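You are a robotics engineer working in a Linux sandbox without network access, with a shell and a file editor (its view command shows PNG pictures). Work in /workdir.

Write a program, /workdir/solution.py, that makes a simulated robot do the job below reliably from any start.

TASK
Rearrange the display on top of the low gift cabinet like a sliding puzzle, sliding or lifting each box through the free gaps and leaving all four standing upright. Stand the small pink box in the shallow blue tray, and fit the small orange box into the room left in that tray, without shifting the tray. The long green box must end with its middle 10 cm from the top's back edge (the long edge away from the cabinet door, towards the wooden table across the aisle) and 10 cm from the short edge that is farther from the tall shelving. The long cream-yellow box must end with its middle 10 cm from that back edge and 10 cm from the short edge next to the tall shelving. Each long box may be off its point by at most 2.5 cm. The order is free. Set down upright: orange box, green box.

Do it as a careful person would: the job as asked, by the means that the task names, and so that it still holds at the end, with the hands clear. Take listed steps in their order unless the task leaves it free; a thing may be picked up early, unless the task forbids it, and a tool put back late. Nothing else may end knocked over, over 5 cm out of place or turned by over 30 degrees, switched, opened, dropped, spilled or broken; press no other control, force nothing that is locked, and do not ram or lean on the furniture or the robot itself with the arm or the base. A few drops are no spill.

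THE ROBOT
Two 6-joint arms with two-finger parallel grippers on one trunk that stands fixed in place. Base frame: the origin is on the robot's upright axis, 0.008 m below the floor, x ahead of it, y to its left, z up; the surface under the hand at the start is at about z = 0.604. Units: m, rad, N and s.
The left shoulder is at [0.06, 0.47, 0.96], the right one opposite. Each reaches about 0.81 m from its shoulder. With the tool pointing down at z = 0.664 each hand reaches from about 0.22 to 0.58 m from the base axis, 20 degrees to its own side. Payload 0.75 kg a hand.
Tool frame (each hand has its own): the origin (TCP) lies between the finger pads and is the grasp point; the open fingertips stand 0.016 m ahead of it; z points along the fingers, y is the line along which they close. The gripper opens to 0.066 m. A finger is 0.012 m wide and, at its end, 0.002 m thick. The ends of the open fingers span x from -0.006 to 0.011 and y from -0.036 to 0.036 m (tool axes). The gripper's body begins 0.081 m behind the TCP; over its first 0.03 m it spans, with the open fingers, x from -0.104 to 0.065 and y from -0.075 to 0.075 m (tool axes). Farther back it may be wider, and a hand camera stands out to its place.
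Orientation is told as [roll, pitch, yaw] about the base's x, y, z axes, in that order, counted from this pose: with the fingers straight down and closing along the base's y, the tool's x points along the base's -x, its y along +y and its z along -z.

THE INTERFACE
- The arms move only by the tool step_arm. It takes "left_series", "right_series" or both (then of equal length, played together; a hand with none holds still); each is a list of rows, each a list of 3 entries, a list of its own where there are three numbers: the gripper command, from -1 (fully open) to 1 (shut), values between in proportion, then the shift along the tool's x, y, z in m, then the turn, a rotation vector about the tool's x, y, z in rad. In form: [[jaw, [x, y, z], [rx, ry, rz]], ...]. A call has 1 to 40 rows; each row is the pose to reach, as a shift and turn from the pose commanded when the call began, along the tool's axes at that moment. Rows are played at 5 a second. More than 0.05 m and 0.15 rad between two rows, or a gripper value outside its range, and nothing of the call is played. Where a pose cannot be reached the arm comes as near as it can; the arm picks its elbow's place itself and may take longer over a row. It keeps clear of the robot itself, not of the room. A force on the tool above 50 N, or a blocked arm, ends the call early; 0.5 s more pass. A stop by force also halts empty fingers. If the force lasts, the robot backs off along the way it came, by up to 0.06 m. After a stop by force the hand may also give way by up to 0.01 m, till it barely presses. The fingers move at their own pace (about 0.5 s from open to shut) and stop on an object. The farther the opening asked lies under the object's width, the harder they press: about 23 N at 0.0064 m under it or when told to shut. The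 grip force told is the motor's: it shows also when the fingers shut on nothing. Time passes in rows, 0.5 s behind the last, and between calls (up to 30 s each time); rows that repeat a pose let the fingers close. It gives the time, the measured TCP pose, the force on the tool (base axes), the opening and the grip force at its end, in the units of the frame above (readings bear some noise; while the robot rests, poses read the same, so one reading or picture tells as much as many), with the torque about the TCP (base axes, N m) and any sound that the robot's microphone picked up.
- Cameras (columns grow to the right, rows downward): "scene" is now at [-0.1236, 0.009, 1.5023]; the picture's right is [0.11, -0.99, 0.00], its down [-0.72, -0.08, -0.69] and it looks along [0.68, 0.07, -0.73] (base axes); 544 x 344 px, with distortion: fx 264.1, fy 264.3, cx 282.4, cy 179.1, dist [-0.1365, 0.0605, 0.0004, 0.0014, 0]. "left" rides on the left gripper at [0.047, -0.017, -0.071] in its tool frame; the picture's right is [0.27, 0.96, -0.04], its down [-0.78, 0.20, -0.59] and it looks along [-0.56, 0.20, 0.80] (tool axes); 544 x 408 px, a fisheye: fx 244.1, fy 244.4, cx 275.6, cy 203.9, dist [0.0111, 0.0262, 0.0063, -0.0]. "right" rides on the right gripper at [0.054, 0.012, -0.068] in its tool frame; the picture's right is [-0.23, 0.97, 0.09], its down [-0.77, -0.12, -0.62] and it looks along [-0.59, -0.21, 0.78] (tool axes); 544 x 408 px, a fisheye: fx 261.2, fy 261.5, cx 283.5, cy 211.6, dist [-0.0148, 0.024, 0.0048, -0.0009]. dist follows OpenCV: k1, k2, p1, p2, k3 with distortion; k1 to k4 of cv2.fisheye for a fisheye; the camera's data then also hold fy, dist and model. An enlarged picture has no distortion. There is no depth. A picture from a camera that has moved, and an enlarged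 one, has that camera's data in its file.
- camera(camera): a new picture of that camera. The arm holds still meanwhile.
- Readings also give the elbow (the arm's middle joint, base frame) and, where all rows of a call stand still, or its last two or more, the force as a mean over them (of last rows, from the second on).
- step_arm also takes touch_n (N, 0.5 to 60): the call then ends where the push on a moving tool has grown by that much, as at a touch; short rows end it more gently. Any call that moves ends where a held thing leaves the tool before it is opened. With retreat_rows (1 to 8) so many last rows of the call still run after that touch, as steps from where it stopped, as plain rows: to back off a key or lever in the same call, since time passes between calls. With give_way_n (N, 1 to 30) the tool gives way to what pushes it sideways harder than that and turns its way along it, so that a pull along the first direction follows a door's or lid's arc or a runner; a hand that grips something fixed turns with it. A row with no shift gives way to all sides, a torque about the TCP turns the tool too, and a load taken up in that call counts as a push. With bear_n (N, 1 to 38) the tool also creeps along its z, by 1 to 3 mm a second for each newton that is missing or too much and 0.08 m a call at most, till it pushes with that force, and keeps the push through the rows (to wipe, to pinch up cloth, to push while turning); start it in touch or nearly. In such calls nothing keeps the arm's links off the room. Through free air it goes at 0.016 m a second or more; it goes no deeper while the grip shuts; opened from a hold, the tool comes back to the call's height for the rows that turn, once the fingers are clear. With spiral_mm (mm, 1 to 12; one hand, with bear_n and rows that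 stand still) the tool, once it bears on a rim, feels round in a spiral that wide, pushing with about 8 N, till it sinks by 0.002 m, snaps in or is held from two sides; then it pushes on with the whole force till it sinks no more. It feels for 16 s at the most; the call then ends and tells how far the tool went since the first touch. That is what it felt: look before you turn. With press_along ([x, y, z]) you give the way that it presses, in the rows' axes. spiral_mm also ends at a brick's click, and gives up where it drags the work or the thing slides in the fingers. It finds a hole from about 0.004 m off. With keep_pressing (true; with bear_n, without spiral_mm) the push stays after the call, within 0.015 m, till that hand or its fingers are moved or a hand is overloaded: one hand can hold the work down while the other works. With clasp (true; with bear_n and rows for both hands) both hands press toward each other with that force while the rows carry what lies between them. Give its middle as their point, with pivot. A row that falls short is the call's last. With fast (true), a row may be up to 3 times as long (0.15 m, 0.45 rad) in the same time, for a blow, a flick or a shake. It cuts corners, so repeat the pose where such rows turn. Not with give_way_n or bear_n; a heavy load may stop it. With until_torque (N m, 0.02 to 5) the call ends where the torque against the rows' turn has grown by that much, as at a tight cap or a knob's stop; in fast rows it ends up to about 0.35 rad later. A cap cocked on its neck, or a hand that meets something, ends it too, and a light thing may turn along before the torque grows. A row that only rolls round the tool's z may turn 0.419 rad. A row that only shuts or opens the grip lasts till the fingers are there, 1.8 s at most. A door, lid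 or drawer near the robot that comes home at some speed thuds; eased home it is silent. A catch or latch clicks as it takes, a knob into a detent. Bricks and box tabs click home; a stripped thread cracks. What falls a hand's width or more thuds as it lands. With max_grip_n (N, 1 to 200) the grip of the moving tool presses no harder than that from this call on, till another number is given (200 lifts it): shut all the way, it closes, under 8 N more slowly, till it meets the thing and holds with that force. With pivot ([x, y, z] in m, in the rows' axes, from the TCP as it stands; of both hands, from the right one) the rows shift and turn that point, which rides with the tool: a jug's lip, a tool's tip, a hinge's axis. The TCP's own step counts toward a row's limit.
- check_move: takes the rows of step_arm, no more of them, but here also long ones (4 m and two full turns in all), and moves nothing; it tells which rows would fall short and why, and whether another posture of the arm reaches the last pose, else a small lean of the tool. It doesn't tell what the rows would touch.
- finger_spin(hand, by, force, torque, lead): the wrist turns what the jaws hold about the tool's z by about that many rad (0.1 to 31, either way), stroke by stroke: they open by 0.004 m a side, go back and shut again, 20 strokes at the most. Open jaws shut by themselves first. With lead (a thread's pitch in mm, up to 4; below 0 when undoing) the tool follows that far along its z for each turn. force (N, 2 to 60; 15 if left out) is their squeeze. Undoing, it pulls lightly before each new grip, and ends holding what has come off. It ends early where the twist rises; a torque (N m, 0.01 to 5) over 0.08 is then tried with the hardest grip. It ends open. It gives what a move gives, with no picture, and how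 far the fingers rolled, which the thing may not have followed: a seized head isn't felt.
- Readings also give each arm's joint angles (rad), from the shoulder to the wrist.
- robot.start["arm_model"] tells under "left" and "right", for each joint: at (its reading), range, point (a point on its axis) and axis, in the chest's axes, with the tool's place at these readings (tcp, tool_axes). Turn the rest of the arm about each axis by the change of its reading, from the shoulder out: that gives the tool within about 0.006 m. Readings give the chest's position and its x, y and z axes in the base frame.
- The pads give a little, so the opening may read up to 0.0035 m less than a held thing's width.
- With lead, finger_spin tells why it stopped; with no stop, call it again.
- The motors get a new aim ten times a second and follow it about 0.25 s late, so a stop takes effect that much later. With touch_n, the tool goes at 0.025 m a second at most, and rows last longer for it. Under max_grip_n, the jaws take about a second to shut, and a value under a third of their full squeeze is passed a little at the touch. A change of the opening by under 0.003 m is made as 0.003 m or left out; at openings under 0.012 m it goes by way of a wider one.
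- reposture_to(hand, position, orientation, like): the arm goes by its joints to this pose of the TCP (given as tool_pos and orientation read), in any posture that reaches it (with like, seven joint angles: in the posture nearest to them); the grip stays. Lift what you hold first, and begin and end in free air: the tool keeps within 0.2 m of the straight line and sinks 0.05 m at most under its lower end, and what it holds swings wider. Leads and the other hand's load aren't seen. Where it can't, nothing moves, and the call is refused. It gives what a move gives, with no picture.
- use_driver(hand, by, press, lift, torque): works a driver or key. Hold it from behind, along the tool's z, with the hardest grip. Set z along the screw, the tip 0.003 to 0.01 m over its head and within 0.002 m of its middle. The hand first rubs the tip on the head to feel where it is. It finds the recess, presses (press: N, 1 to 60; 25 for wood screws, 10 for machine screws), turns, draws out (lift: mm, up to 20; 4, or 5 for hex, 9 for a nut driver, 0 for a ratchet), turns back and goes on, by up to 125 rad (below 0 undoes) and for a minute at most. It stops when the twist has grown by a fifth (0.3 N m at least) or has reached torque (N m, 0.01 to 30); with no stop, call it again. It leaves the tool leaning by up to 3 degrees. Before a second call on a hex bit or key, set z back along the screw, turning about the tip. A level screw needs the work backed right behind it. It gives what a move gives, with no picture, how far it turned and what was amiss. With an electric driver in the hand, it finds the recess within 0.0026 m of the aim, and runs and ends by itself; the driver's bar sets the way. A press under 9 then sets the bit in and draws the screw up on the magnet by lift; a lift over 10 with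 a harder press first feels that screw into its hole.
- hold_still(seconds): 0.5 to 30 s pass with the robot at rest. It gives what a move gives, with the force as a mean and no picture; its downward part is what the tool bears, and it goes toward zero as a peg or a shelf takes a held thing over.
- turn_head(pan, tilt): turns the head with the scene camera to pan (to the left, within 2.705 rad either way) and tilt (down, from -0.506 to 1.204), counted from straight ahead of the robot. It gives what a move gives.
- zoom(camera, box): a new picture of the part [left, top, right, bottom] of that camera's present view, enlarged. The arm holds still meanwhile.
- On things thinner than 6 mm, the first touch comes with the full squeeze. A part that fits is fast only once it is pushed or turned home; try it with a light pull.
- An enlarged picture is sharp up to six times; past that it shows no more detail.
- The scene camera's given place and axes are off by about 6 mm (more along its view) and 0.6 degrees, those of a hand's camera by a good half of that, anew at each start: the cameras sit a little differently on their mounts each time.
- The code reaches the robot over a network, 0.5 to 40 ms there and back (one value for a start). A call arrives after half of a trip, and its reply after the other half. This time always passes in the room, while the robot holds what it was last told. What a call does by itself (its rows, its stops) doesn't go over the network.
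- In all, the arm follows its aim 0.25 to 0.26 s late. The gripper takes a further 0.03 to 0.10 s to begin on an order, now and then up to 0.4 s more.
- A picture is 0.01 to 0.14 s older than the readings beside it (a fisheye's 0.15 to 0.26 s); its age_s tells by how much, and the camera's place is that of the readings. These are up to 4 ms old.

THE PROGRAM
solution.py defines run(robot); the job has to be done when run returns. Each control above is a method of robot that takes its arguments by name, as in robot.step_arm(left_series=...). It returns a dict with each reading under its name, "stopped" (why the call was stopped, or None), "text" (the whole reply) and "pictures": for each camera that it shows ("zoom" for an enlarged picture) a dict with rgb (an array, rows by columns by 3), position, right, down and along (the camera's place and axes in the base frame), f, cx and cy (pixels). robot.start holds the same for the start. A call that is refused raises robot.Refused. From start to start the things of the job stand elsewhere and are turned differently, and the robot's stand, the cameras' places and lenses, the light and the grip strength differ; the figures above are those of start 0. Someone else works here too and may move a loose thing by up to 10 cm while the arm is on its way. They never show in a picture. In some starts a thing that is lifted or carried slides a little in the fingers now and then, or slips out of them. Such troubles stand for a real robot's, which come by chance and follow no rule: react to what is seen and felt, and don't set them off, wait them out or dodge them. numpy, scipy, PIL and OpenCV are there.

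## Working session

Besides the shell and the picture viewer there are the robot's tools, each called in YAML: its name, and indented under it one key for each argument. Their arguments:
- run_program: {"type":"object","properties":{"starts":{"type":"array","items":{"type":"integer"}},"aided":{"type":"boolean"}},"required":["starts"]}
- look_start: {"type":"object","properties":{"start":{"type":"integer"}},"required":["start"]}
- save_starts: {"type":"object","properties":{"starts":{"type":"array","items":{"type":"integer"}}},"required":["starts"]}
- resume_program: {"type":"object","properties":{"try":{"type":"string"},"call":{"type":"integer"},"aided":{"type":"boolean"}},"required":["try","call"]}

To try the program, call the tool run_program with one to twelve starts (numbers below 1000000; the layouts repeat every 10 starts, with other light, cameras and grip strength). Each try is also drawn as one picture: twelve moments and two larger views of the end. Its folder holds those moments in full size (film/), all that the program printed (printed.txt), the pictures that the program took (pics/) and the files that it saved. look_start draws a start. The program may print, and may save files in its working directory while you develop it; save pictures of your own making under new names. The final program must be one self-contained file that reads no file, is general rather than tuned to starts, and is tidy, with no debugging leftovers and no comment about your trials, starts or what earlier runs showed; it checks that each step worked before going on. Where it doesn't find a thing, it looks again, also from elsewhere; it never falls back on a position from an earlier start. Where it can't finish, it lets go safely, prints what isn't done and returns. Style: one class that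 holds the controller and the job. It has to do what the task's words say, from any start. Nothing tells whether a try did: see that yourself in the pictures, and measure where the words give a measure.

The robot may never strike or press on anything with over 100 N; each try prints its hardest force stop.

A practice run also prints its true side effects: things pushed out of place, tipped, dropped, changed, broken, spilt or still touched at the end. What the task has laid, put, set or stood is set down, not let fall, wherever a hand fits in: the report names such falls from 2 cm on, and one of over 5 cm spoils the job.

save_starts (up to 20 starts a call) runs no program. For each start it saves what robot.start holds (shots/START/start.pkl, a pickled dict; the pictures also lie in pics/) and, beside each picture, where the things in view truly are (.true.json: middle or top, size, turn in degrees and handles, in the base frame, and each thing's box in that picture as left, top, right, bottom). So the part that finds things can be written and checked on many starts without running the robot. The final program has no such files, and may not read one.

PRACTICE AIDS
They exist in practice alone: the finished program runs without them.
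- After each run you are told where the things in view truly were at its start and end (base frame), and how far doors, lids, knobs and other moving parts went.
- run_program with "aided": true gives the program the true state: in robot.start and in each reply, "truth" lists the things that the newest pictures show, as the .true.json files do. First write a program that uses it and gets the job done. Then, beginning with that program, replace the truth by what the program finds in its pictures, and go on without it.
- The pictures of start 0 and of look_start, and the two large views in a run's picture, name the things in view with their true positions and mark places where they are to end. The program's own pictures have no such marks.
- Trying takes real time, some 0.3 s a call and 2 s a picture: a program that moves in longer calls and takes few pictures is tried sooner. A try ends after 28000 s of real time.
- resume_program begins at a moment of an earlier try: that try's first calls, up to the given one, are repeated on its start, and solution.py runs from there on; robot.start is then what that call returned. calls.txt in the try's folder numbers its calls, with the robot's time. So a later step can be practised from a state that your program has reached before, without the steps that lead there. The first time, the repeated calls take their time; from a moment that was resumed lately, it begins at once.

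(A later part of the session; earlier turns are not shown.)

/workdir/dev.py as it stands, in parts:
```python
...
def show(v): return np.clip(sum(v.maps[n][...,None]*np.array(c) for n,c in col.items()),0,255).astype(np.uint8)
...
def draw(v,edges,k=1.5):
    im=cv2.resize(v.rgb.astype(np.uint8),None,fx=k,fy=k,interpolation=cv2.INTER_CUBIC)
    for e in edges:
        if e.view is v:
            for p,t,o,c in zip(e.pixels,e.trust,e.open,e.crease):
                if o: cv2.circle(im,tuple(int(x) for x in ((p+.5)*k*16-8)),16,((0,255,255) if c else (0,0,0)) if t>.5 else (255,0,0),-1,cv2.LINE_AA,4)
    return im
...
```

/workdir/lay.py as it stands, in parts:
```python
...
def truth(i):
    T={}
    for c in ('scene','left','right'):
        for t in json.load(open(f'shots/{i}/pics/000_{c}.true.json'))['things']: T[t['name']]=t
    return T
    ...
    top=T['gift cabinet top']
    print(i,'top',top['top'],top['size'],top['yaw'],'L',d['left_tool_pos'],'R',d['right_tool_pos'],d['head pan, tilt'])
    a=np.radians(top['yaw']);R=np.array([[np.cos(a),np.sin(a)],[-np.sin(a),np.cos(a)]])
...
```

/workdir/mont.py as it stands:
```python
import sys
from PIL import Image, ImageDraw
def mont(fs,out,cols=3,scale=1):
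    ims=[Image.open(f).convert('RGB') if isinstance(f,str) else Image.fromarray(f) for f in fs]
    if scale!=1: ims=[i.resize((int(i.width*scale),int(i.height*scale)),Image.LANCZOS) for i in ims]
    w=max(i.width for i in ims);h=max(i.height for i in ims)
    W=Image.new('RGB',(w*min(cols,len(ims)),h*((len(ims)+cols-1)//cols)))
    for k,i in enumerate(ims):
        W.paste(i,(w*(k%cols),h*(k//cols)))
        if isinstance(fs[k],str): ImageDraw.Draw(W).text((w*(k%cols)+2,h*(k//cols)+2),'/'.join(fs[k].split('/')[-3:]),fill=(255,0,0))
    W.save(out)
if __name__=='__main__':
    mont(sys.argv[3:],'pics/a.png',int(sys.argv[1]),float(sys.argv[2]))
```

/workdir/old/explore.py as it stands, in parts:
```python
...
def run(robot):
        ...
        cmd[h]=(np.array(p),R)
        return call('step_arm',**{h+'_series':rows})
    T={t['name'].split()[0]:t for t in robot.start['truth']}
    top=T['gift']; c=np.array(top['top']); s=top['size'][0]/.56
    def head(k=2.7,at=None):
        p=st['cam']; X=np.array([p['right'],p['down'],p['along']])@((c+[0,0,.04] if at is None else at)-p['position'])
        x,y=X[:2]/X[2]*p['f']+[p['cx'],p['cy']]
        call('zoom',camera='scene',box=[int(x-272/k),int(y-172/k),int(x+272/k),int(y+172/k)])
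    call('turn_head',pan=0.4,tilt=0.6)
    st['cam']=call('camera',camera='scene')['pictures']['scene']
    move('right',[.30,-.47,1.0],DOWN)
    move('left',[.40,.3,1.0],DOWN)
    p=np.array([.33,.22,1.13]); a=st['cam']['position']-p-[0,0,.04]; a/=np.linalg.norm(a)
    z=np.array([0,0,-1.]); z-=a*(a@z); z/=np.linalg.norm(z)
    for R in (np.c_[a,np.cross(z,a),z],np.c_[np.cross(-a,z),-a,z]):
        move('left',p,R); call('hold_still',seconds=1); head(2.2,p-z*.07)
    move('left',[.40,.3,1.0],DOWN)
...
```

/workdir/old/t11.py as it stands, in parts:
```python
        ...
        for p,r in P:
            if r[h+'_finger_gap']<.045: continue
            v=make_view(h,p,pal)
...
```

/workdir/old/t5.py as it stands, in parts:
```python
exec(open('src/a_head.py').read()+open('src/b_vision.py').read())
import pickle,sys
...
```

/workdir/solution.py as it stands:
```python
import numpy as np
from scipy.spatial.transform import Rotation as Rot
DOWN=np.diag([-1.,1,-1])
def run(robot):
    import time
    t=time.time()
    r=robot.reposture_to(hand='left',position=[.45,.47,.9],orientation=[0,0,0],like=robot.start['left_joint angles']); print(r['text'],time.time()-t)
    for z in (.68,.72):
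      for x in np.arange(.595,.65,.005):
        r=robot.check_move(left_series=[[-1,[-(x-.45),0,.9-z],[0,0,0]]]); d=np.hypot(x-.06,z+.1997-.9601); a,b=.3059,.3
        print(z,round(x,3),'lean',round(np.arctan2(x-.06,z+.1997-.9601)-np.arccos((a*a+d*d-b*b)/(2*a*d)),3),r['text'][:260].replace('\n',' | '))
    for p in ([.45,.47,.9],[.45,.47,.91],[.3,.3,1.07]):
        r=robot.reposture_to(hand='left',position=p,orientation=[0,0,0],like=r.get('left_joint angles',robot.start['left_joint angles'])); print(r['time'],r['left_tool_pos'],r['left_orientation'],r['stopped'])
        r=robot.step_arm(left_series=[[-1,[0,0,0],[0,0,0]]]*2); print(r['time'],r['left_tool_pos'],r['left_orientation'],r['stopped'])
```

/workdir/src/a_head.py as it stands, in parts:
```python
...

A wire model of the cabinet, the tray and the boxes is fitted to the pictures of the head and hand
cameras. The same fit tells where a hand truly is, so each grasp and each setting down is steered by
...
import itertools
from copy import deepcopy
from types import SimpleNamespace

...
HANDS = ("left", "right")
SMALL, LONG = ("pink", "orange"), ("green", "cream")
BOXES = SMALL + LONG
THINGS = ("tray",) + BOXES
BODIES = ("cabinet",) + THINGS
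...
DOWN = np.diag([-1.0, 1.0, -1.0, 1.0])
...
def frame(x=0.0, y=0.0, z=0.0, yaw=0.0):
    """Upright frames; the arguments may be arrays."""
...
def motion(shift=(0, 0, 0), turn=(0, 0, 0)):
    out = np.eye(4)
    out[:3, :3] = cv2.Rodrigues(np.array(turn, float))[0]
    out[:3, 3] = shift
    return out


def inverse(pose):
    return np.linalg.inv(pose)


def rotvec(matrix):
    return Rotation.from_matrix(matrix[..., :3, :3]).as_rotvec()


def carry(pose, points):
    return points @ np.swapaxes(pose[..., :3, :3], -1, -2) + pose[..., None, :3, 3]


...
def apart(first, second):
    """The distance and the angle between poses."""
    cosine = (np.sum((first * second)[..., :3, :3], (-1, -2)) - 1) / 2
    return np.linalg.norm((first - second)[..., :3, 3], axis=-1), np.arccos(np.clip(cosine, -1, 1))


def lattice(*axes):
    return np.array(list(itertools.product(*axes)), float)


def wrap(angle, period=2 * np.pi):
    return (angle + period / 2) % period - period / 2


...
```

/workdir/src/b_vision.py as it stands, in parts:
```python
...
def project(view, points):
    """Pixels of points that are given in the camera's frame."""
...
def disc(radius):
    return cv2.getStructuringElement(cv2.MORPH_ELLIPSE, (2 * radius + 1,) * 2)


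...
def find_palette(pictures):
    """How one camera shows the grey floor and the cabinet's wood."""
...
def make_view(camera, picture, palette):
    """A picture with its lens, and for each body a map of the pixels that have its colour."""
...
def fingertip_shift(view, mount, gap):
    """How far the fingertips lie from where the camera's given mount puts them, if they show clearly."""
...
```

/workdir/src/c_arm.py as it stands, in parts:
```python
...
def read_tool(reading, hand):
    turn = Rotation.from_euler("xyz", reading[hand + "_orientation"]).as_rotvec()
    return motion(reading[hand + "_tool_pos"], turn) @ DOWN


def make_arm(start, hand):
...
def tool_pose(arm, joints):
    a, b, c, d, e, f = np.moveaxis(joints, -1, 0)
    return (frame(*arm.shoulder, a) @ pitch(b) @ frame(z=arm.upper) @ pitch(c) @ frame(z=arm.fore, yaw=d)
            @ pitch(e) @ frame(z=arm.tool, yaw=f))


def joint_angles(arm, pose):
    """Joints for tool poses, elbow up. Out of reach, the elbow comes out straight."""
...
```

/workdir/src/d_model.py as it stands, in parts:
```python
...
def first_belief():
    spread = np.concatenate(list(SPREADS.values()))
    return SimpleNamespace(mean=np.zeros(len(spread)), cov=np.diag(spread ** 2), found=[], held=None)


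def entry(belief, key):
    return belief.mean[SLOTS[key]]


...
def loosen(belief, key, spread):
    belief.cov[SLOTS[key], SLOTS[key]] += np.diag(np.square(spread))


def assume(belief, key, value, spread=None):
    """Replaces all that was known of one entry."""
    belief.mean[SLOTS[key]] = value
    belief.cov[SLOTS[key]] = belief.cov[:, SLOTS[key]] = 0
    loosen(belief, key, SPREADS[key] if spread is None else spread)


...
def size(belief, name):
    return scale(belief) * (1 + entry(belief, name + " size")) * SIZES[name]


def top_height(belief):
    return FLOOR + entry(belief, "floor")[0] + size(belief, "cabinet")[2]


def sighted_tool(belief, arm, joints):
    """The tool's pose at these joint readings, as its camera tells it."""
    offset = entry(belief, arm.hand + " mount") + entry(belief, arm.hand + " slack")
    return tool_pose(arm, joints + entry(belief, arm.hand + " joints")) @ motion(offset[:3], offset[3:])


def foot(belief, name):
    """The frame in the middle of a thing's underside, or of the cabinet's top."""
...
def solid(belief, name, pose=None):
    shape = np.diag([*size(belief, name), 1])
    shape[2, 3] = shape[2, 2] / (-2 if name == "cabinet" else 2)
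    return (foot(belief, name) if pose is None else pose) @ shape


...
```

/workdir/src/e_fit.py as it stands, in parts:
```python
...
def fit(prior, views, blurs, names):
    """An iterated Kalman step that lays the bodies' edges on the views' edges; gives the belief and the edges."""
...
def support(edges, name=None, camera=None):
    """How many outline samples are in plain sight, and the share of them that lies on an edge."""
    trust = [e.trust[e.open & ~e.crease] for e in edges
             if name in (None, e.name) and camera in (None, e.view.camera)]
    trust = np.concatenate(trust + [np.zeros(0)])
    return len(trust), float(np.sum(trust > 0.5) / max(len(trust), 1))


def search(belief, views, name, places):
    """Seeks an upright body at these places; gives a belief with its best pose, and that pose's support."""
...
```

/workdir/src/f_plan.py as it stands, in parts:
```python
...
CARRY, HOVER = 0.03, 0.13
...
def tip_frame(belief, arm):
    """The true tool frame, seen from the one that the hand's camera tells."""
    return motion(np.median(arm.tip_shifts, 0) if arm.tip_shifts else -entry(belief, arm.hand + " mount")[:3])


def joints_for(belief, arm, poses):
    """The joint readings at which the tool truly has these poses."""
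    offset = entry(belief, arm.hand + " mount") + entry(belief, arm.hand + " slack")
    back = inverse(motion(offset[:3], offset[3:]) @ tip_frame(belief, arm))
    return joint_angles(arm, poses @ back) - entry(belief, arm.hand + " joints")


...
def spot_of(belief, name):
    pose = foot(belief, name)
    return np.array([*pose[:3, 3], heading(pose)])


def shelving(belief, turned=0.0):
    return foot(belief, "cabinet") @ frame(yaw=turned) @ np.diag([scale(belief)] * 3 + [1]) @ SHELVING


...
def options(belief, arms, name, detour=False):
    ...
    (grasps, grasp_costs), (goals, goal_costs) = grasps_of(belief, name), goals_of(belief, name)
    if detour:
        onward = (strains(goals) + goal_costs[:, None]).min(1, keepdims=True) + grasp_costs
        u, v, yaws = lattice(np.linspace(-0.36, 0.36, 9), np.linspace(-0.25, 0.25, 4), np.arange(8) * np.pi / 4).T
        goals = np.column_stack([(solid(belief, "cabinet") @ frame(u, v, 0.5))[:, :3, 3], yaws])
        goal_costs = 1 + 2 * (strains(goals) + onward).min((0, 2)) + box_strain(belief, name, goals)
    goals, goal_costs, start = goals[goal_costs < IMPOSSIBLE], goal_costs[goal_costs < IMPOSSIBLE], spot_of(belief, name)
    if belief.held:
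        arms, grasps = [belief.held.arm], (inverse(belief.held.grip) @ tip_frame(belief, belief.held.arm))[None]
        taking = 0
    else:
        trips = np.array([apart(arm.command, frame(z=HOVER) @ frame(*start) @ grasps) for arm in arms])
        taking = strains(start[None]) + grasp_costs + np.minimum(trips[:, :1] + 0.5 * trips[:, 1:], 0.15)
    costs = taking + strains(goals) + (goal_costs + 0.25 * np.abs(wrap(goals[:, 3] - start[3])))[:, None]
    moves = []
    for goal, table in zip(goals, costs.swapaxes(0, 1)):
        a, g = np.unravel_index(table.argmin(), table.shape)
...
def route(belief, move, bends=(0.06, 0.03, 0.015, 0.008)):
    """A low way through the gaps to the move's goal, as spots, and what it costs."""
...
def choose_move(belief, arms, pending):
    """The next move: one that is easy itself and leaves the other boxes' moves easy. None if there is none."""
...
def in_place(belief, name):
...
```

```bash
cd /workdir && cat > src/g_job.py <<'E'
# ---------------------------------------------------------------- the job

GRIP_FORCE = 14.0


class DisplayJob:
    """Looks, chooses a move, takes one step of it and looks again, till every box is in its place."""

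    def __init__(self, robot):
        self.robot, self.reading = robot, robot.start
        self.arms = [make_arm(robot.start, hand) for hand in HANDS]
        self.active = None
        self.belief = first_belief()
        self.zoom_box = None
        self.samples = {camera: [picture] for camera, picture in robot.start["pictures"].items()}
        self.palettes = {}

    # ---- moving

    def act(self, control, **arguments):
        self.reading = getattr(self.robot, control)(**arguments)
        if self.belief.held:
            self.belief.held.joints = self.joints(self.belief.held.arm)
        if self.reading["stopped"]:
            raise RuntimeError(f"{control} stopped: {self.reading['stopped']}")

    def joints(self, arm):
        return joint_angles(arm, read_tool(self.reading, arm.hand))

    def tool(self, arm):
        return sighted_tool(self.belief, arm, self.joints(arm)) @ tip_frame(self.belief, arm)

    def gap(self, arm):
        return self.reading[arm.hand + "_finger_gap"]

    def play(self, arm, commands):
        for first in range(0, len(commands), 40):
            part = commands[first:first + 40]
            rows = [[arm.jaw, step[:3, 3].tolist(), rotvec(step).tolist()] for step in inverse(arm.command) @ part]
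            self.act("step_arm", max_grip_n=GRIP_FORCE, **{arm.hand + "_series": rows})
            arm.command = part[-1]

    def set_jaws(self, arm, gap):
        arm.jaw = float(np.clip(1 - gap / 0.033, -1, 1))
        self.play(arm, np.array([arm.command] * (2 if gap else 5)))

    def drive(self, arm, path, free=True):
        """Follows a path of joint readings, leading each joint through its friction; in free air, learns the leads."""
        ways = [np.zeros(6)]
        for step in np.diff([self.joints(arm), *path], axis=0):
            ways.append(np.clip(ways[-1] + step / 0.002, -1, 1))
        shares = (1 + np.array(ways)[1:, None] * [[-1], [1]]) / 2
        commands = path + np.sum(shares * arm.leads, 1)
        # The shoulder's friction grows with the reach.
        palms = (tool_pose(arm, path) @ frame(z=-0.1))[:, :2, 3]
        commands[:, 1] -= 0.073 * (np.linalg.norm(palms - arm.shoulder[:2], axis=1) - 0.45) * shares[:, 0, 1]
        commands = np.clip(commands, arm.limits[0] - 0.1, arm.limits[1] + 0.009)
        self.play(arm, tool_pose(arm, np.vstack([commands, commands[[-1, -1]]])))
        if free:
            arm.leads += 0.7 * shares[-1] * np.clip(path[-1] - self.joints(arm), -0.01, 0.01)

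    def swing(self, arm, joints):
        """A long move in free air."""
        start, end = self.joints(arm), np.clip(joints, *arm.limits)
        count = 2 + int(np.linalg.norm((end - start) / (0.06, 0.06, 0.07, 0.08, 0.08, 0.1)))
        while True:
            path = start + easing(count)[:, None] * (end - start)
            distance, angle = apart(tool_pose(arm, path[1:]), tool_pose(arm, path[:-1]))
            if distance.max() < 0.04 and angle.max() < 0.135:
                return self.drive(arm, path)
            count += 1

    def glide(self, arm, *targets, free=True):
        """Takes the true tool along straight lines through these poses."""
        poses = [self.tool(arm)]
        for target in targets:
            start, step = poses[-1], inverse(poses[-1]) @ target
            distance, angle = apart(start, target)
            poses += [start @ motion(share * step[:3, 3], share * rotvec(step))
                      for share in easing(1 + int(max(distance / 0.014, angle / 0.075)))]
        self.drive(arm, np.clip(joints_for(self.belief, arm, np.array(poses[1:])), *arm.limits), free)

    def reach(self, arm, *targets):
        """Glides, and corrects till the tool rests on the last pose."""
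        self.glide(arm, *targets)
        for _ in range(3):
            distance, angle = apart(self.tool(arm), targets[-1])
            if distance + 0.1 * angle < 0.0016:
                return
            self.glide(arm, targets[-1])
        if apart(self.tool(arm), targets[-1])[0] > 0.008:
            raise RuntimeError(f"the {arm.hand} hand doesn't get to its aim")

    def park(self, arm):
        """Draws an arm back; going by its joints also leaves its commanded pose known."""
        pose = tool_pose(arm, arm.rest)
        self.act("reposture_to", hand=arm.hand, position=pose[:3, 3].tolist(), like=np.insert(arm.rest, 2, 0).tolist(),
                 orientation=Rotation.from_matrix((pose @ DOWN)[:3, :3]).as_euler("xyz").tolist())
        arm.command = pose

    def use(self, arm):
        """Makes this arm, or none, the one that is out over the cabinet."""
        if self.active and self.active is not arm:
            self.swing(self.active, self.active.rest)
        self.active = arm

    # ---- seeing

    def view(self, camera, box=None, sample=True):
        reply = self.robot.zoom(camera=camera, box=box) if box else self.robot.camera(camera=camera)
        picture = reply["pictures"]["zoom" if box else camera]
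        if sample and len(self.samples[camera]) < 3:
            self.samples[camera].append(picture)
            self.palettes[camera] = find_palette(self.samples[camera])
        return make_view(camera, picture, self.palettes[camera])

    def hand_view(self, arm):
        view = self.view(arm.hand)
        view.arm, view.joints = arm, joint_angles(arm, view.pose @ inverse(arm.mount))
        shift = None if self.belief.held else fingertip_shift(view, arm.mount, self.gap(arm))
        if shift is not None:
            arm.tip_shifts.append(shift)
        return view

    def face(self, point):
        """Turns the head to a point and gives its whole view."""
        x, y, z = point - self.robot.start["pictures"]["scene"]["position"]
        self.act("turn_head", pan=float(np.arctan2(y, x)), tilt=float(min(np.arctan2(-z, np.hypot(x, y)), 1.2)))
        return self.view("scene", sample="scene" not in self.palettes)

    def watch_cabinet(self):
        view = self.face(foot(self.belief, "cabinet")[:3, 3])
        corners = lattice((-0.56, 0.56), (-0.6, 0.6), (0.45, 0.7))
        pixels = project(view, carry(inverse(view.pose) @ solid(self.belief, "cabinet"), corners))
        pixels = np.clip(pixels, 0, view.rgb.shape[1::-1]).astype(int)
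        self.zoom_box = pixels.min(0).tolist() + pixels.max(0).tolist()

    def clutter(self, turned):
        """How busy the place looks where the shelving stands if the cabinet is turned so."""
        points = carry(shelving(self.belief, turned), lattice(*np.linspace((-0.42, -0.4, -0.8), (0.3, 0.4, 0), 12).T))
        view = self.face(points.mean(0))
        rough = cv2.morphologyEx(np.log(view.rgb[..., 1] + 8), cv2.MORPH_GRADIENT, disc(3)) > 0.15
        rough = np.float32(rough) * (1 - cv2.dilate(view.robot, disc(6)))
        pixels = project(view, carry(inverse(view.pose), points))
        return ndimage.map_coordinates(rough, pixels.T[::-1], order=0).mean()

    def survey(self):
        """Finds the cabinet, the things on it and its end that is next to the shelving."""
        for arm in self.arms:
            self.park(arm)
        for turn in (0, 0.5, -0.5, 1.0, -1.0):
            ahead = frame(yaw=self.robot.start["head pan, tilt"][0] + turn) @ frame(0.5, 0, top_height(self.belief))
            places = lattice(np.arange(0.25, 0.85, 0.025), np.arange(-0.8, 0.8, 0.025))
            self.belief = search(first_belief(), [self.face(ahead[:3, 3])], "cabinet", places)[0]
            for _ in range(2):
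                self.watch_cabinet()
                views = [self.view("scene", self.zoom_box)]
                for name in BODIES:
                    self.belief = search(self.belief, views, name, places_on_top(self.belief))[0]
            edges = fit(self.belief, views, (7, 4, 2, 1), BODIES)[1]
            if support(edges, "cabinet")[1] > 0.7 and support(edges)[1] > 0.6:
                break
        else:
            raise RuntimeError("the cabinet wasn't found")
        if self.clutter(np.pi) > self.clutter(0):
            entry(self.belief, "cabinet")[3] += np.pi
        self.watch_cabinet()
        self.look()

    def look(self):
        """Updates the belief from the head's and the active hand's picture; tells whether a thing has moved."""
        views = [self.view("scene", self.zoom_box)] + [self.hand_view(arm) for arm in self.arms if arm is self.active]
        self.belief, self.edges, moved = track(self.belief, views)
        return moved

    # ---- handling

    def pick(self, move):
        arm, name = move.arm, move.name
        width = size(self.belief, name)[1]

        def over(height):
            return frame(z=height) @ foot(self.belief, name) @ move.grasp

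        self.set_jaws(arm, width + 0.015)
        for heights in ([0.055], [0.045, 0]):
            self.reach(arm, *map(over, heights))
            if self.look():
                raise RuntimeError("something was moved")
        self.reach(arm, over(0))
        grip = inverse(sighted_tool(self.belief, arm, self.joints(arm))) @ foot(self.belief, name)
        self.belief.held = SimpleNamespace(name=name, arm=arm, joints=self.joints(arm), grip=grip)
        assume(self.belief, name, 0, [0.002] * 3 + [0.03] * 3)
        self.set_jaws(arm, 0)
        self.check_hold()
        self.glide(arm, frame(z=CARRY) @ self.tool(arm))

    def holding(self):
        held = self.belief.held
        return bool(held) and -0.008 < self.gap(held.arm) - size(self.belief, held.name)[1] < 0.005

    def check_hold(self):
        if self.belief.held and not self.holding():
            raise RuntimeError(f"the {self.belief.held.name} box isn't in the fingers")

    def put(self, move):
        """Lowers the held box to just above its goal, looks once more and sets it down."""
        anchor = "tray" if move.name in SMALL else "cabinet"
        goal = inverse(foot(self.belief, anchor)) @ frame(*move.goal)
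        self.reach(move.arm, frame(z=0.02) @ frame(*move.goal) @ move.grasp, frame(z=0.009) @ frame(*move.goal) @ move.grasp)
        if self.look():
            raise RuntimeError("something was moved")
        self.check_hold()
        self.set_down(foot(self.belief, anchor) @ goal)

    def set_down(self, place):
        """Lowers the held box till the hand no longer follows, and lets go."""
        arm = self.belief.held.arm
        pose = place @ held_grasp(self.belief)
        self.reach(arm, frame(z=0.005) @ pose)
        for depth in np.arange(0.002, 0.016, 0.003):
            self.glide(arm, frame(z=-depth) @ pose, free=False)
            if self.tool(arm)[2, 3] > pose[2, 3] - depth + 0.0015:
                break
        self.let_go()
        self.glide(arm, frame(z=0.02) @ self.tool(arm), frame(z=HOVER) @ self.tool(arm))

    def let_go(self):
        held = self.belief.held
        x, y, z, yaw = spot_of(self.belief, held.name)
        assume(self.belief, held.name, (x, y, 0, yaw, 0, 0), (0.005, 0.005, 0.003, 0.05, 0.03, 0.03))
        self.belief.held = None
        self.set_jaws(held.arm, size(self.belief, held.name)[1] + 0.013)

    def step(self, move):
        """Takes the next step of a move: to the box, up with it, to its goal or down with it."""
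        self.use(move.arm)
        if self.belief.held:
            aim = frame(*move.route[-1]) @ move.grasp
        else:
            aim = frame(z=HOVER) @ foot(self.belief, move.name) @ move.grasp
        distance, angle = apart(self.tool(move.arm), aim)
        there = distance < 0.02 and angle < 0.2
        if self.belief.held and there:
            self.put(move)
        elif self.belief.held:
            self.glide(move.arm, *frame(*move.route.T) @ move.grasp)
        elif there:
            self.pick(move)
        else:
            self.swing(move.arm, joints_for(self.belief, move.arm, aim))
        self.check_hold()
        self.look()

    def recover(self):
        raise SystemExit

    def pending(self):
        return [name for name in BOXES if not in_place(self.belief, name)]

    def run(self):
        self.survey()
        for _ in range(40):
            try:
                if not self.pending():
                    self.use(None)
                    self.look()
                    if not self.pending():
                        break
                move = choose_move(self.belief, self.arms, self.pending())
                if not move:
                    break
                self.step(move)
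            except (RuntimeError, self.robot.Refused) as trouble:
                print("Trouble:", trouble)
                self.recover()
        print("Not done:", self.pending())


def run(robot):
    DisplayJob(robot).run()
E
python3 - <<'E'
import os; os.chdir('/workdir')
s=open('src/e_fit.py').read()
s+='''def places_on_top(belief):
    return carry(solid(belief, "cabinet"), lattice(np.linspace(-0.5, 0.5, 55), np.linspace(-0.6, 0.6, 36), [0]))[:, :2]


def track(belief, views):
    """Updates a belief from new views, seeking anew what isn't where it was; also gives the edges and what moved."""
    prior, moved = SimpleNamespace(**{**vars(belief), "mean": belief.mean.copy(), "cov": belief.cov.copy()}), []
    held = belief.held and belief.held.name
    loosen(prior, "head", [0.0002] * 6)
    for hand in HANDS:
        assume(prior, hand + " slack", 0)
        loosen(prior, hand + " joints", [0.001] * 6)
    for name in THINGS:
        loosen(prior, name, (0.003, 0.0003, 0.005, 0.003, 0.003, 0.06) if name == held else (0.001, 0.001, 0, 0.015, 0, 0))
    belief, edges = fit(prior, views, (20, 12, 7, 4, 2, 1), prior.found)
    for name in THINGS:
        count, share = support(edges, name)
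        if share < 0.75 and name != held:
            guess, new_count, new_share = search(belief, views, name, places_on_top(belief))
            x, y, _, yaw = spot_of(guess, name) - spot_of(belief, name)
            if (new_share > 0.5 and new_count * (new_share - 0.4) > count * (share - 0.4) + 5
                    and np.hypot(x, y) + 0.05 * abs(wrap(yaw, np.pi)) > 0.006):
                assume(prior, name, entry(guess, name))
                moved.append(name)
    if moved:
        belief, edges = fit(prior, views, (20, 12, 7, 4, 2, 1), prior.found)
    return belief, edges, moved


'''
open('src/e_fit.py','w').write(s)
s=open('src/a_head.py').read()
s=s.replace("from copy import deepcopy\n","")
s+='''def easing(count):
    """Shares of a way after each of so many steps, with a gentle start and stop."""
    steps = np.minimum(np.minimum(np.arange(1, count + 1), np.arange(count, 0, -1)), 2)
    return np.cumsum(steps) / steps.sum()


'''
open('src/a_head.py','w').write(s)
s=open('src/f_plan.py').read()
s=s.replace("(inverse(belief.held.grip) @ tip_frame(belief, belief.held.arm))[None]","held_grasp(belief)[None]")
s=s.replace('''def joints_for(''','''def held_grasp(belief):
    held = belief.held
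    return inverse(foot(belief, held.name)) @ sighted_tool(belief, held.arm, held.joints) @ tip_frame(belief, held.arm)


def joints_for(''')
open('src/f_plan.py','w').write(s)
E
cat > src/z_dev.py <<'E'


# ================================================================ development wrapper
import pickle, time, traceback, copy
np.set_printoptions(precision=1, suppress=True, linewidth=250)
_NAME = {'gift': 'cabinet', 'jelly': 'pink', 'coin': 'tray', 'pudding': 'orange', 'butter': 'cream', 'matcha': 'green'}


class _Spy:
    def __init__(self, robot):
        self._r, self.start, self.Refused, self.n, self.truth, self.pics, self.time = robot, robot.start, robot.Refused, 0, {}, [], 0

    def __getattr__(self, name):
        def call(**k):
            self.n += 1
            r = getattr(self._r, name)(**k)
            self.time = r.get('time', self.time)
            for t in r.get('truth', []):
                if t['name'].split()[0] in _NAME and 'door' not in t['name']: self.truth[_NAME[t['name'].split()[0]]] = t
            for key, p in r['pictures'].items(): self.pics.append((self.n, key, p))
            for line in r['text'].split('\n'):
                if 'time' in r and not line.startswith(('left', 'right', 'time', 'chest', 'head')): print('   TEXT', self.n, line)
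            return r
        return call


class _Dev(DisplayJob):
    log = []
    drives = []

    def look(self):
        before = copy.deepcopy(self.belief); n = len(self.robot.pics); t = time.process_time()
        out = super().look()
        b, T = self.belief, self.robot.truth
        self.log.append(dict(n=self.robot.n, before=before, after=copy.deepcopy(b), pics=self.robot.pics[n:], palettes=copy.deepcopy(self.palettes), arm=copy.deepcopy(self.active), truth=dict(T), reading={k: v for k, v in self.reading.items() if k != 'pictures'}))
        s = ' '.join('%s %d/%d' % (k[:3], 100 * support(self.edges, k)[1], support(self.edges, k)[0]) for k in BODIES)
        extra = ''
        if self.active:
            extra = ' hand %d/%d slack %s' % (100 * support(self.edges, None, self.active.hand)[1], support(self.edges, None, self.active.hand)[0], entry(b, self.active.hand + ' slack') * 1e3)
        if b.held:
            g = held_grasp(b); extra += ' HELD %s depth %.1f lean %.1f side %.1f twist %.1f gap %.1f' % (g[:2, 3] * 1e3, (size(b, b.held.name)[2] - g[2, 3]) * 1e3, np.degrees(np.arcsin(g[2, 0])), np.degrees(g[2, 1]), np.degrees(g[0, 1]), 1e3 * (self.gap(b.held.arm) - size(b, b.held.name)[1]))
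        print('  look%d #%d t%.0f cpu%.1f' % (len(self.log) - 1, self.robot.n, self.robot.time, time.process_time() - t), s, extra, 'MOVED %s' % out if out else '')
        return out

    def drive(self, arm, path, free=True):
        q0, leads = self.joints(arm), arm.leads.copy()
        super().drive(arm, path, free)
        e = tool_pose(arm, self.joints(arm)) - tool_pose(arm, path[-1])
        self.drives.append(dict(n=self.robot.n, hand=arm.hand, q0=q0, path=path, q=self.joints(arm), cmd=joint_angles(arm, arm.command), leads=leads, free=free, held=self.belief.held and self.belief.held.name))
        print('      drive #%d' % self.robot.n, arm.hand[0], len(path), '' if free else 'DOWN', 'err', e[:3, 3] * 1e3, 'dq', (path[-1] - self.joints(arm)) * 1e3, 'F', self.reading[arm.hand + '_force'])

    def set_jaws(self, arm, gap):
        super().set_jaws(arm, gap)
        print('      jaws #%d %.1f -> %.1f, %.1f N' % (self.robot.n, gap * 1e3, self.gap(arm) * 1e3, self.reading[arm.hand + '_grasp_force']))

    def clutter(self, turned):
        c = super().clutter(turned); print('clutter', round(turned, 2), round(float(c), 3)); return c

    def step(self, m):
        print('STEP', m.name, m.arm.hand, 'held' if self.belief.held else 'free', 'lean %.0f' % np.degrees(np.arcsin(m.grasp[2, 0])), 'grasp', m.grasp[:3, 3] * 1e3, 'goal', m.goal[:3] * 1e3, '%.0f' % np.degrees(m.goal[3]), 'vias', len(m.route) - 2, 'cost %.2f' % m.cost)
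        super().step(m)


def run(robot):
    job = _Dev(_Spy(robot)); t = time.time()
    try:
        job.run()
    except BaseException:
        traceback.print_exc(); print(traceback.format_exc())
    b = job.belief
    print('END real %.0f cpu %.0f' % (time.time() - t, time.process_time()), 'tips', [(len(a.tip_shifts), tip_frame(b, a)[:3, 3] * 1e3, entry(b, a.hand + ' mount')[:3] * -1e3) for a in job.arms])
    pickle.dump(dict(looks=job.log, drives=job.drives, start=robot.start, pics=job.robot.pics[:12]), open('log.pkl', 'wb'))
E
cat > build.sh <<'E'
#!/bin/sh
cd /workdir; if [ "$1" = final ]; then cat src/[a-y]_*.py > solution.py; else cat src/[a-z]_*.py > solution.py; fi; python3 -m py_compile solution.py && wc -l solution.py
E
chmod +x build.sh; ./build.sh
```

```text
1122 solution.py
```

run_program:
  starts: [0]
  aided: true

```text
start 0: the program ran to its end; ended at 48 s after 35 calls; force stops 0; side effects: jelly box is still touched; picture: runs/010_start0/film.png
truly, at the start (base frame, m): jelly mix box middle [0.332, 0.121, 0.657], turned -93.0 degrees; coin dish middle [0.464, 0.086, 0.611], turned -179.0 degrees; pudding mix box middle [0.334, 0.014, 0.657], turned -83.0 degrees; butter biscuits box middle [0.348, -0.137, 0.662], turned -72.0 degrees; gift cabinet top top [0.43, 0.094, 0.604], turned -89.0 degrees; matcha wafers box middle [0.31, 0.278, 0.662], turned -89.0 degrees
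truly, at the end (base frame, m): jelly mix box middle [0.334, 0.121, 0.657], turned -93.0 degrees; coin dish middle [0.464, 0.086, 0.611], turned -179.0 degrees; pudding mix box middle [0.334, 0.014, 0.657], turned -83.0 degrees; butter biscuits box middle [0.348, -0.137, 0.662], turned -72.0 degrees; gift cabinet top top [0.43, 0.094, 0.604], turned -89.0 degrees; matcha wafers box middle [0.31, 0.278, 0.662], turned -89.0 degrees; gift cabinet door middle [0.266, 0.089, 0.311], turned to 0.0 degrees (shut 0.0, open 105.0)
truly, parts that move: gift cabinet door turns from 0 (shut) to 105 (open) degrees: 0 at the start, 0 to 0 on the way, 0 at the end
 -4.3] F [-5.7, 5.8, 8.5]
      drive #29 l 1  err [-1.8  2.1 -2.4] dq [ 0.5 -2.5 -7.7  7.8  6.8 -9.1] F [8.6, -9.0, -10.4]
      drive #30 l 1  err [-0.4  1.5 -0.5] dq [ -0.2  -0.2   1.2 -23.4  -4.4  20.4] F [-2.5, 2.8, -7.7]
      drive #31 l 1  err [ 0.2 -0.4  0.1] dq [-0.1 -0.5  1.3  1.8 -0.8 -1.3] F [2.6, -1.7, -3.3]
  look3 #33 t44 cpu1.6 cab 100/98 tra 98/80 pin 87/145 ora 79/82 gre 69/73 cre 48/70  hand 84/246 slack [-0.1 -0.5  0.6  0.1  0.9 -0.4] 
      drive #34 l 1  err [ 0.8  0.3 -0.6] dq [-0.9 -1.8  1.9 -5.3  1.1  5.6] F [8.1, -6.3, -10.5]
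      jaws #35 0.0 -> 34.7, 12.4 N
Trouble: the pink box isn't in the fingers
Traceback (most recent call last):
  File "solution.py", line 1042, in run
    self.step(move)
    ~~~~~~~~~^^^^^^
  File "solution.py", line 1111, in step
    super().step(m)
    ~~~~~~~~~~~~^^^
  File "solution.py", line 1018, in step
    self.pick(move)
    ~~~~~~~~~^^^^^^
  File "solution.py", line 964, in pick
    self.check_hold()
    ~~~~~~~~~~~~~~~^^
  File "solution.py", line 973, in check_hold
    raise RuntimeError(f"the {self.belief.held.name} box isn't in the fingers")
RuntimeError: the pink box isn't in the fingers

During handling of the above exception, another exception occurred:

Traceback (most recent call last):
  File "solution.py", line 1117, in run
    job.run()
    ~~~~~~~^^
  File "solution.py", line 1045, in run
    self.recover()
    ~~~~~~~~~~~~^^
  File "solution.py", line 1025, in recover
    raise SystemExit
SystemExit
Traceback (most recent call last):
  File "solution.py", line 1042, in run
    self.step(move)
    ~~~~~~~~~^^^^^^
  File "solution.py", line 1111, in step
    super().step(m)
    ~~~~~~~~~~~~^^^
  File "solution.py", line 1018, in step
    self.pick(move)
    ~~~~~~~~~^^^^^^
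  File "solution.py", line 964, in pick
    self.check_hold()
    ~~~~~~~~~~~~~~~^^
  File "solution.py", line 973, in check_hold
    raise RuntimeError(f"the {self.belief.held.name} box isn't in the fingers")
RuntimeError: the pink box isn't in the fingers

During handling of the above exception, another exception occurred:

Traceback (most recent call last):
  File "solution.py", line 1117, in run
    job.run()
    ~~~~~~~^^
  File "solution.py", line 1045, in run
    self.recover()
    ~~~~~~~~~~~~^^
  File "solution.py", line 1025, in recover
    raise SystemExit
SystemExit

END real 113 cpu 14 tips [(0, array([ 1.2, -0.5, -5.8]), array([ 1.2, -0.5, -5.8])), (0, array([-0., -0., -0.]), array([-0., -0., -0.]))]
```

```bash
cd /workdir && head -40 runs/010_start0/printed.txt | cut -c1-200; cat runs/010_start0/calls.txt | tr '\n' ';'; cat > vl.py <<'E'
"""vl.py run look... : overlay of the stored belief on that look's pictures"""
from dev import *
def views_of(l):
    vs=[]
    for n,key,p in l['pics']:
        c='scene' if key=='zoom' else key; v=make_view(c,p,l['palettes'][c])
        if c!='scene': v.arm=l['arm']; v.joints=joint_angles(v.arm,v.pose@inverse(v.arm.mount))
        vs.append(v)
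    return vs
def load(r): return pickle.load(open(glob.glob(f'runs/{r}/log.pkl')[0],'rb'))
if __name__=='__main__':
    ims=[]; maps='-m' in sys.argv; L=None
    for a in sys.argv[1:]:
        if a[0]=='-': continue
        if 'start' in a: L=load(a); continue
        l=L['looks'][int(a)]; vs=views_of(l)
        if '-r' in sys.argv: b,ed,mv=track(l['before'],vs); print(a,mv,[(n,'%d %.2f'%support(ed,n)) for n in BODIES])
        else: b,ed=fit(l['after'],vs,(1,),l['after'].found)
        for v in vs:
            ims.append(draw(v,ed,1 if maps or len(sys.argv)>5 else 1.4))
            if maps: ims.append(show(v))
    mont(ims,'pics/a.png',4 if len(ims)>4 else 2,0.85 if len(ims)>8 else 1)
E
python3 vl.py 010_start0 1 2 3 -m
```

```text
clutter 3.14 0.498
clutter 0 0.025
  look0 #17 t16 cpu0.5 cab 97/86 tra 100/39 pin 89/48 ora 93/49 gre 75/53 cre 48/70  
STEP pink left free lean 20 grasp [ 0.   0.  97.9] goal [512.2  87.4 598.1] -268 vias 2 cost 2.23
      drive #18 l 32  err [-2.6  1.5 -6.4] dq [ -0.8 -13.8  -2.    8.6  -2.6  -1. ] F [-7.5, 9.5, 4.1]
  look1 #20 t26 cpu1.5 cab 98/117 tra 97/86 pin 93/105 ora 94/92 gre 65/123 cre 47/70  hand 87/281 slack [-0.   0.   0.3  1.   0.4  0.5] 
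STEP pink left free lean 20 grasp [ 0.   0.  87.5] goal [513.1  89.9 604.8] -269 vias 2 cost 1.99
      jaws #21 58.3 -> 60.1, 0.1 N
      drive #22 l 5  err [-2.9  2.5 -4.6] dq [ 2.  -7.5 -4.7 -6.6  0.9  8.2] F [-8.5, 6.0, 6.5]
      drive #23 l 1  err [-1.   0.3 -2.9] dq [ -0.1  -7.2   0.1   8.7   0.8 -11. ] F [-3.5, 2.6, -5.3]
      drive #24 l 1  err [-0.7  1.2 -3.3] dq [-0.3 -7.3 -0.2 -0.1  1.6 -7.1] F [6.0, -4.3, -7.3]
      drive #25 l 1  err [-0.8  1.  -1.9] dq [-0.5 -4.2  0.5 -2.5 -3.1  4.3] F [3.1, -2.9, -8.1]
  look2 #27 t36 cpu1.7 cab 99/124 tra 92/98 pin 88/134 ora 77/96 gre 54/111 cre 45/70  hand 77/323 slack [ 0.  -0.3  0.5  0.2  1.4 -0.5] 
      drive #28 l 5  err [-0.5 -1.  -0.4] dq [ 1.7 -2.2  2.4  2.8 -1.1 -4.3] F [-5.7, 5.8, 8.5]
      drive #29 l 1  err [-1.8  2.1 -2.4] dq [ 0.5 -2.5 -7.7  7.8  6.8 -9.1] F [8.6, -9.0, -10.4]
      drive #30 l 1  err [-0.4  1.5 -0.5] dq [ -0.2  -0.2   1.2 -23.4  -4.4  20.4] F [-2.5, 2.8, -7.7]
      drive #31 l 1  err [ 0.2 -0.4  0.1] dq [-0.1 -0.5  1.3  1.8 -0.8 -1.3] F [2.6, -1.7, -3.3]
  look3 #33 t44 cpu1.6 cab 100/98 tra 98/80 pin 87/145 ora 79/82 gre 69/73 cre 48/70  hand 84/246 slack [-0.1 -0.5  0.6  0.1  0.9 -0.4] 
      drive #34 l 1  err [ 0.8  0.3 -0.6] dq [-0.9 -1.8  1.9 -5.3  1.1  5.6] F [8.1, -6.3, -10.5]
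      jaws #35 0.0 -> 34.7, 12.4 N
Trouble: the pink box isn't in the fingers
Traceback (most recent call last):
  File "solution.py", line 1042, in run
    self.step(move)
    ~~~~~~~~~^^^^^^
  File "solution.py", line 1111, in step
    super().step(m)
    ~~~~~~~~~~~~^^^
  File "solution.py", line 1018, in step
    self.pick(move)
    ~~~~~~~~~^^^^^^
  File "solution.py", line 964, in pick
    self.check_hold()
    ~~~~~~~~~~~~~~~^^
  File "solution.py", line 973, in check_hold
    raise RuntimeError(f"the {self.belief.held.name} box isn't in the fingers")
RuntimeError: the pink box isn't in the fingers

During handling of the above exception, another exception occurred:

1 1.5 s reposture_to;2 3.2 s reposture_to;3 4.3 s turn_head;4 4.3 s camera;5 6.0 s turn_head;6 6.0 s camera;7 6.0 s zoom;8 8.9 s turn_head;9 8.9 s camera;10 8.9 s zoom;11 12.2 s turn_head;12 12.2 s camera;13 14.5 s turn_head;14 14.5 s camera;15 16.3 s turn_head;16 16.3 s camera;17 16.4 s zoom;18 26.5 s step_arm;19 26.5 s zoom;20 26.6 s camera;21 31.2 s step_arm;22 33.2 s step_arm;23 34.3 s step_arm;24 35.4 s step_arm;25 36.5 s step_arm;26 36.6 s zoom;27 36.6 s camera;28 40.2 s step_arm;29 41.3 s step_arm;30 42.4 s step_arm;31 43.6 s step_arm;32 43.6 s zoom;33 43.6 s camera;34 46.3 s step_arm;35 48.4 s step_arm;
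```

View /workdir/pics/a.png

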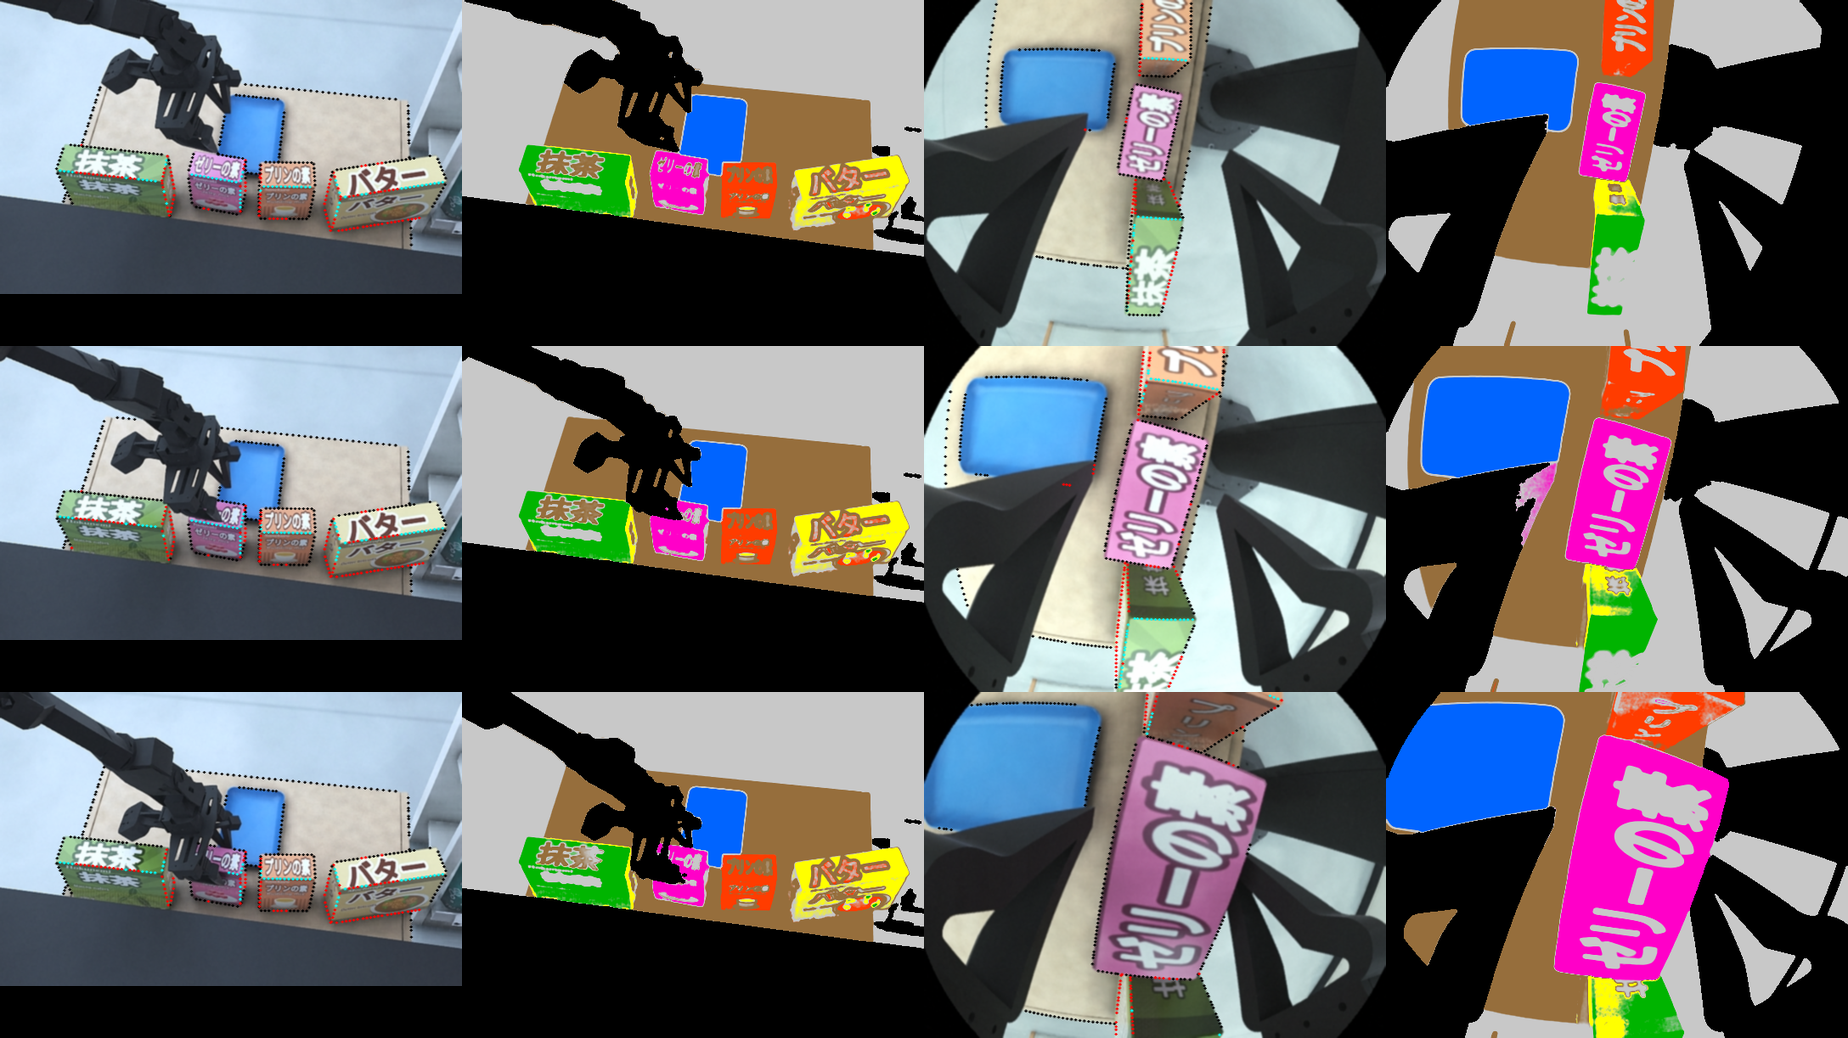

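```bash
cd /workdir && cat > solution.py <<'E'
import numpy as np, pickle
def run(robot):
    log=[]
    def pic():
        log.append(robot.camera(camera='left')); log.append(robot.zoom(camera='scene',box=[230,150,320,207]))
        print([t for t in log[-1]['truth'] if 'jelly' in t['name']])
    def st(j,n=3,sh=[0,0,0],**k):
        r=robot.step_arm(left_series=[[j,sh,[0,0,0]]]*n,**k); log.append(r); print(j,k,r['time'],r['left_finger_gap'],r['left_grasp_force'],r['left_tool_pos'],r['stopped'])
    pic(); st(1); st(1,max_grip_n=6); pic(); st(-.8); st(1,5,max_grip_n=6); st(1,max_grip_n=9); st(1,max_grip_n=14); st(1,max_grip_n=200); pic(); st(-1); pic()
    pickle.dump(log,open('log.pkl','wb'))
E
```

```text
(no output)
```

resume_program:
  try: "010_start0"
  call: 35
  aided: true

```text
start 0: the program ran to its end; ended at 60 s after 16 calls; force stops 0; side effects: jelly box broken; the hand isn't clear of jelly box; picture: runs/011_start0/film.png
truly, at the start (base frame, m): jelly mix box middle [0.332, 0.121, 0.657], turned -93.0 degrees; coin dish middle [0.464, 0.086, 0.611], turned -179.0 degrees; pudding mix box middle [0.334, 0.014, 0.657], turned -83.0 degrees; butter biscuits box middle [0.348, -0.137, 0.662], turned -72.0 degrees; gift cabinet top top [0.43, 0.094, 0.604], turned -89.0 degrees; matcha wafers box middle [0.31, 0.278, 0.662], turned -89.0 degrees
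truly, at the end (base frame, m): jelly mix box middle [0.333, 0.122, 0.657], turned -93.0 degrees; coin dish middle [0.464, 0.086, 0.611], turned -179.0 degrees; pudding mix box middle [0.334, 0.014, 0.657], turned -83.0 degrees; butter biscuits box middle [0.348, -0.137, 0.662], turned -72.0 degrees; gift cabinet top top [0.43, 0.094, 0.604], turned -89.0 degrees; matcha wafers box middle [0.31, 0.278, 0.662], turned -89.0 degrees; gift cabinet door middle [0.266, 0.089, 0.311], turned to 0.0 degrees (shut 0.0, open 105.0)
truly, parts that move: gift cabinet door turns from 0 (shut) to 105 (open) degrees: 0 at the start, 0 to 0 on the way, 0 at the end
[{'name': 'jelly mix box', 'centre': [0.334, 0.122, 0.657], 'size': [0.082, 0.043, 0.106], 'yaw': -93.0, 'tilt': 0, 'foot_top_z': [0.604, 0.71]}]
1 {} 49.6 0.0333 12.1 [0.3393, 0.1203, 0.6973] None
1 {'max_grip_n': 6} 50.7 0.035 6.9 [0.3393, 0.1211, 0.697] None
[{'name': 'jelly mix box', 'centre': [0.334, 0.122, 0.657], 'size': [0.082, 0.043, 0.106], 'yaw': -93.0, 'tilt': 0, 'foot_top_z': [0.604, 0.71]}]
-0.8 {} 51.9 0.0601 0.0 [0.339, 0.1203, 0.6973] None
1 {'max_grip_n': 6} 55.5 0.0366 4.4 [0.3388, 0.12, 0.6977] None
1 {'max_grip_n': 9} 56.7 0.035 7.8 [0.339, 0.1199, 0.6981] None
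1 {'max_grip_n': 14} 57.8 0.0333 12.2 [0.339, 0.1204, 0.6977] None
1 {'max_grip_n': 200} 59.0 0.0281 21.6 [0.3385, 0.1203, 0.6979] None
[{'name': 'jelly mix box', 'centre': [0.333, 0.121, 0.657], 'size': [0.082, 0.043, 0.106], 'yaw': -93.0, 'tilt': 0, 'foot_top_z': [0.604, 0.71]}]
-1 {} 60.4 0.0657 0.1 [0.3387, 0.1196, 0.6983] None
[{'name': 'jelly mix box', 'centre': [0.333, 0.122, 0.657], 'size': [0.082, 0.043, 0.106], 'yaw': -93.0, 'tilt': 0, 'foot_top_z': [0.604, 0.71]}]
```

```bash
cd /workdir && ls runs/011_start0/pics | grep png; python3 mont.py 4 0.85 $(ls runs/011_start0/pics/*.png | tail -8)
```

```text
043_left.png
044_zoom.png
047_left.png
048_zoom.png
056_left.png
057_zoom.png
059_left.png
060_zoom.png
```

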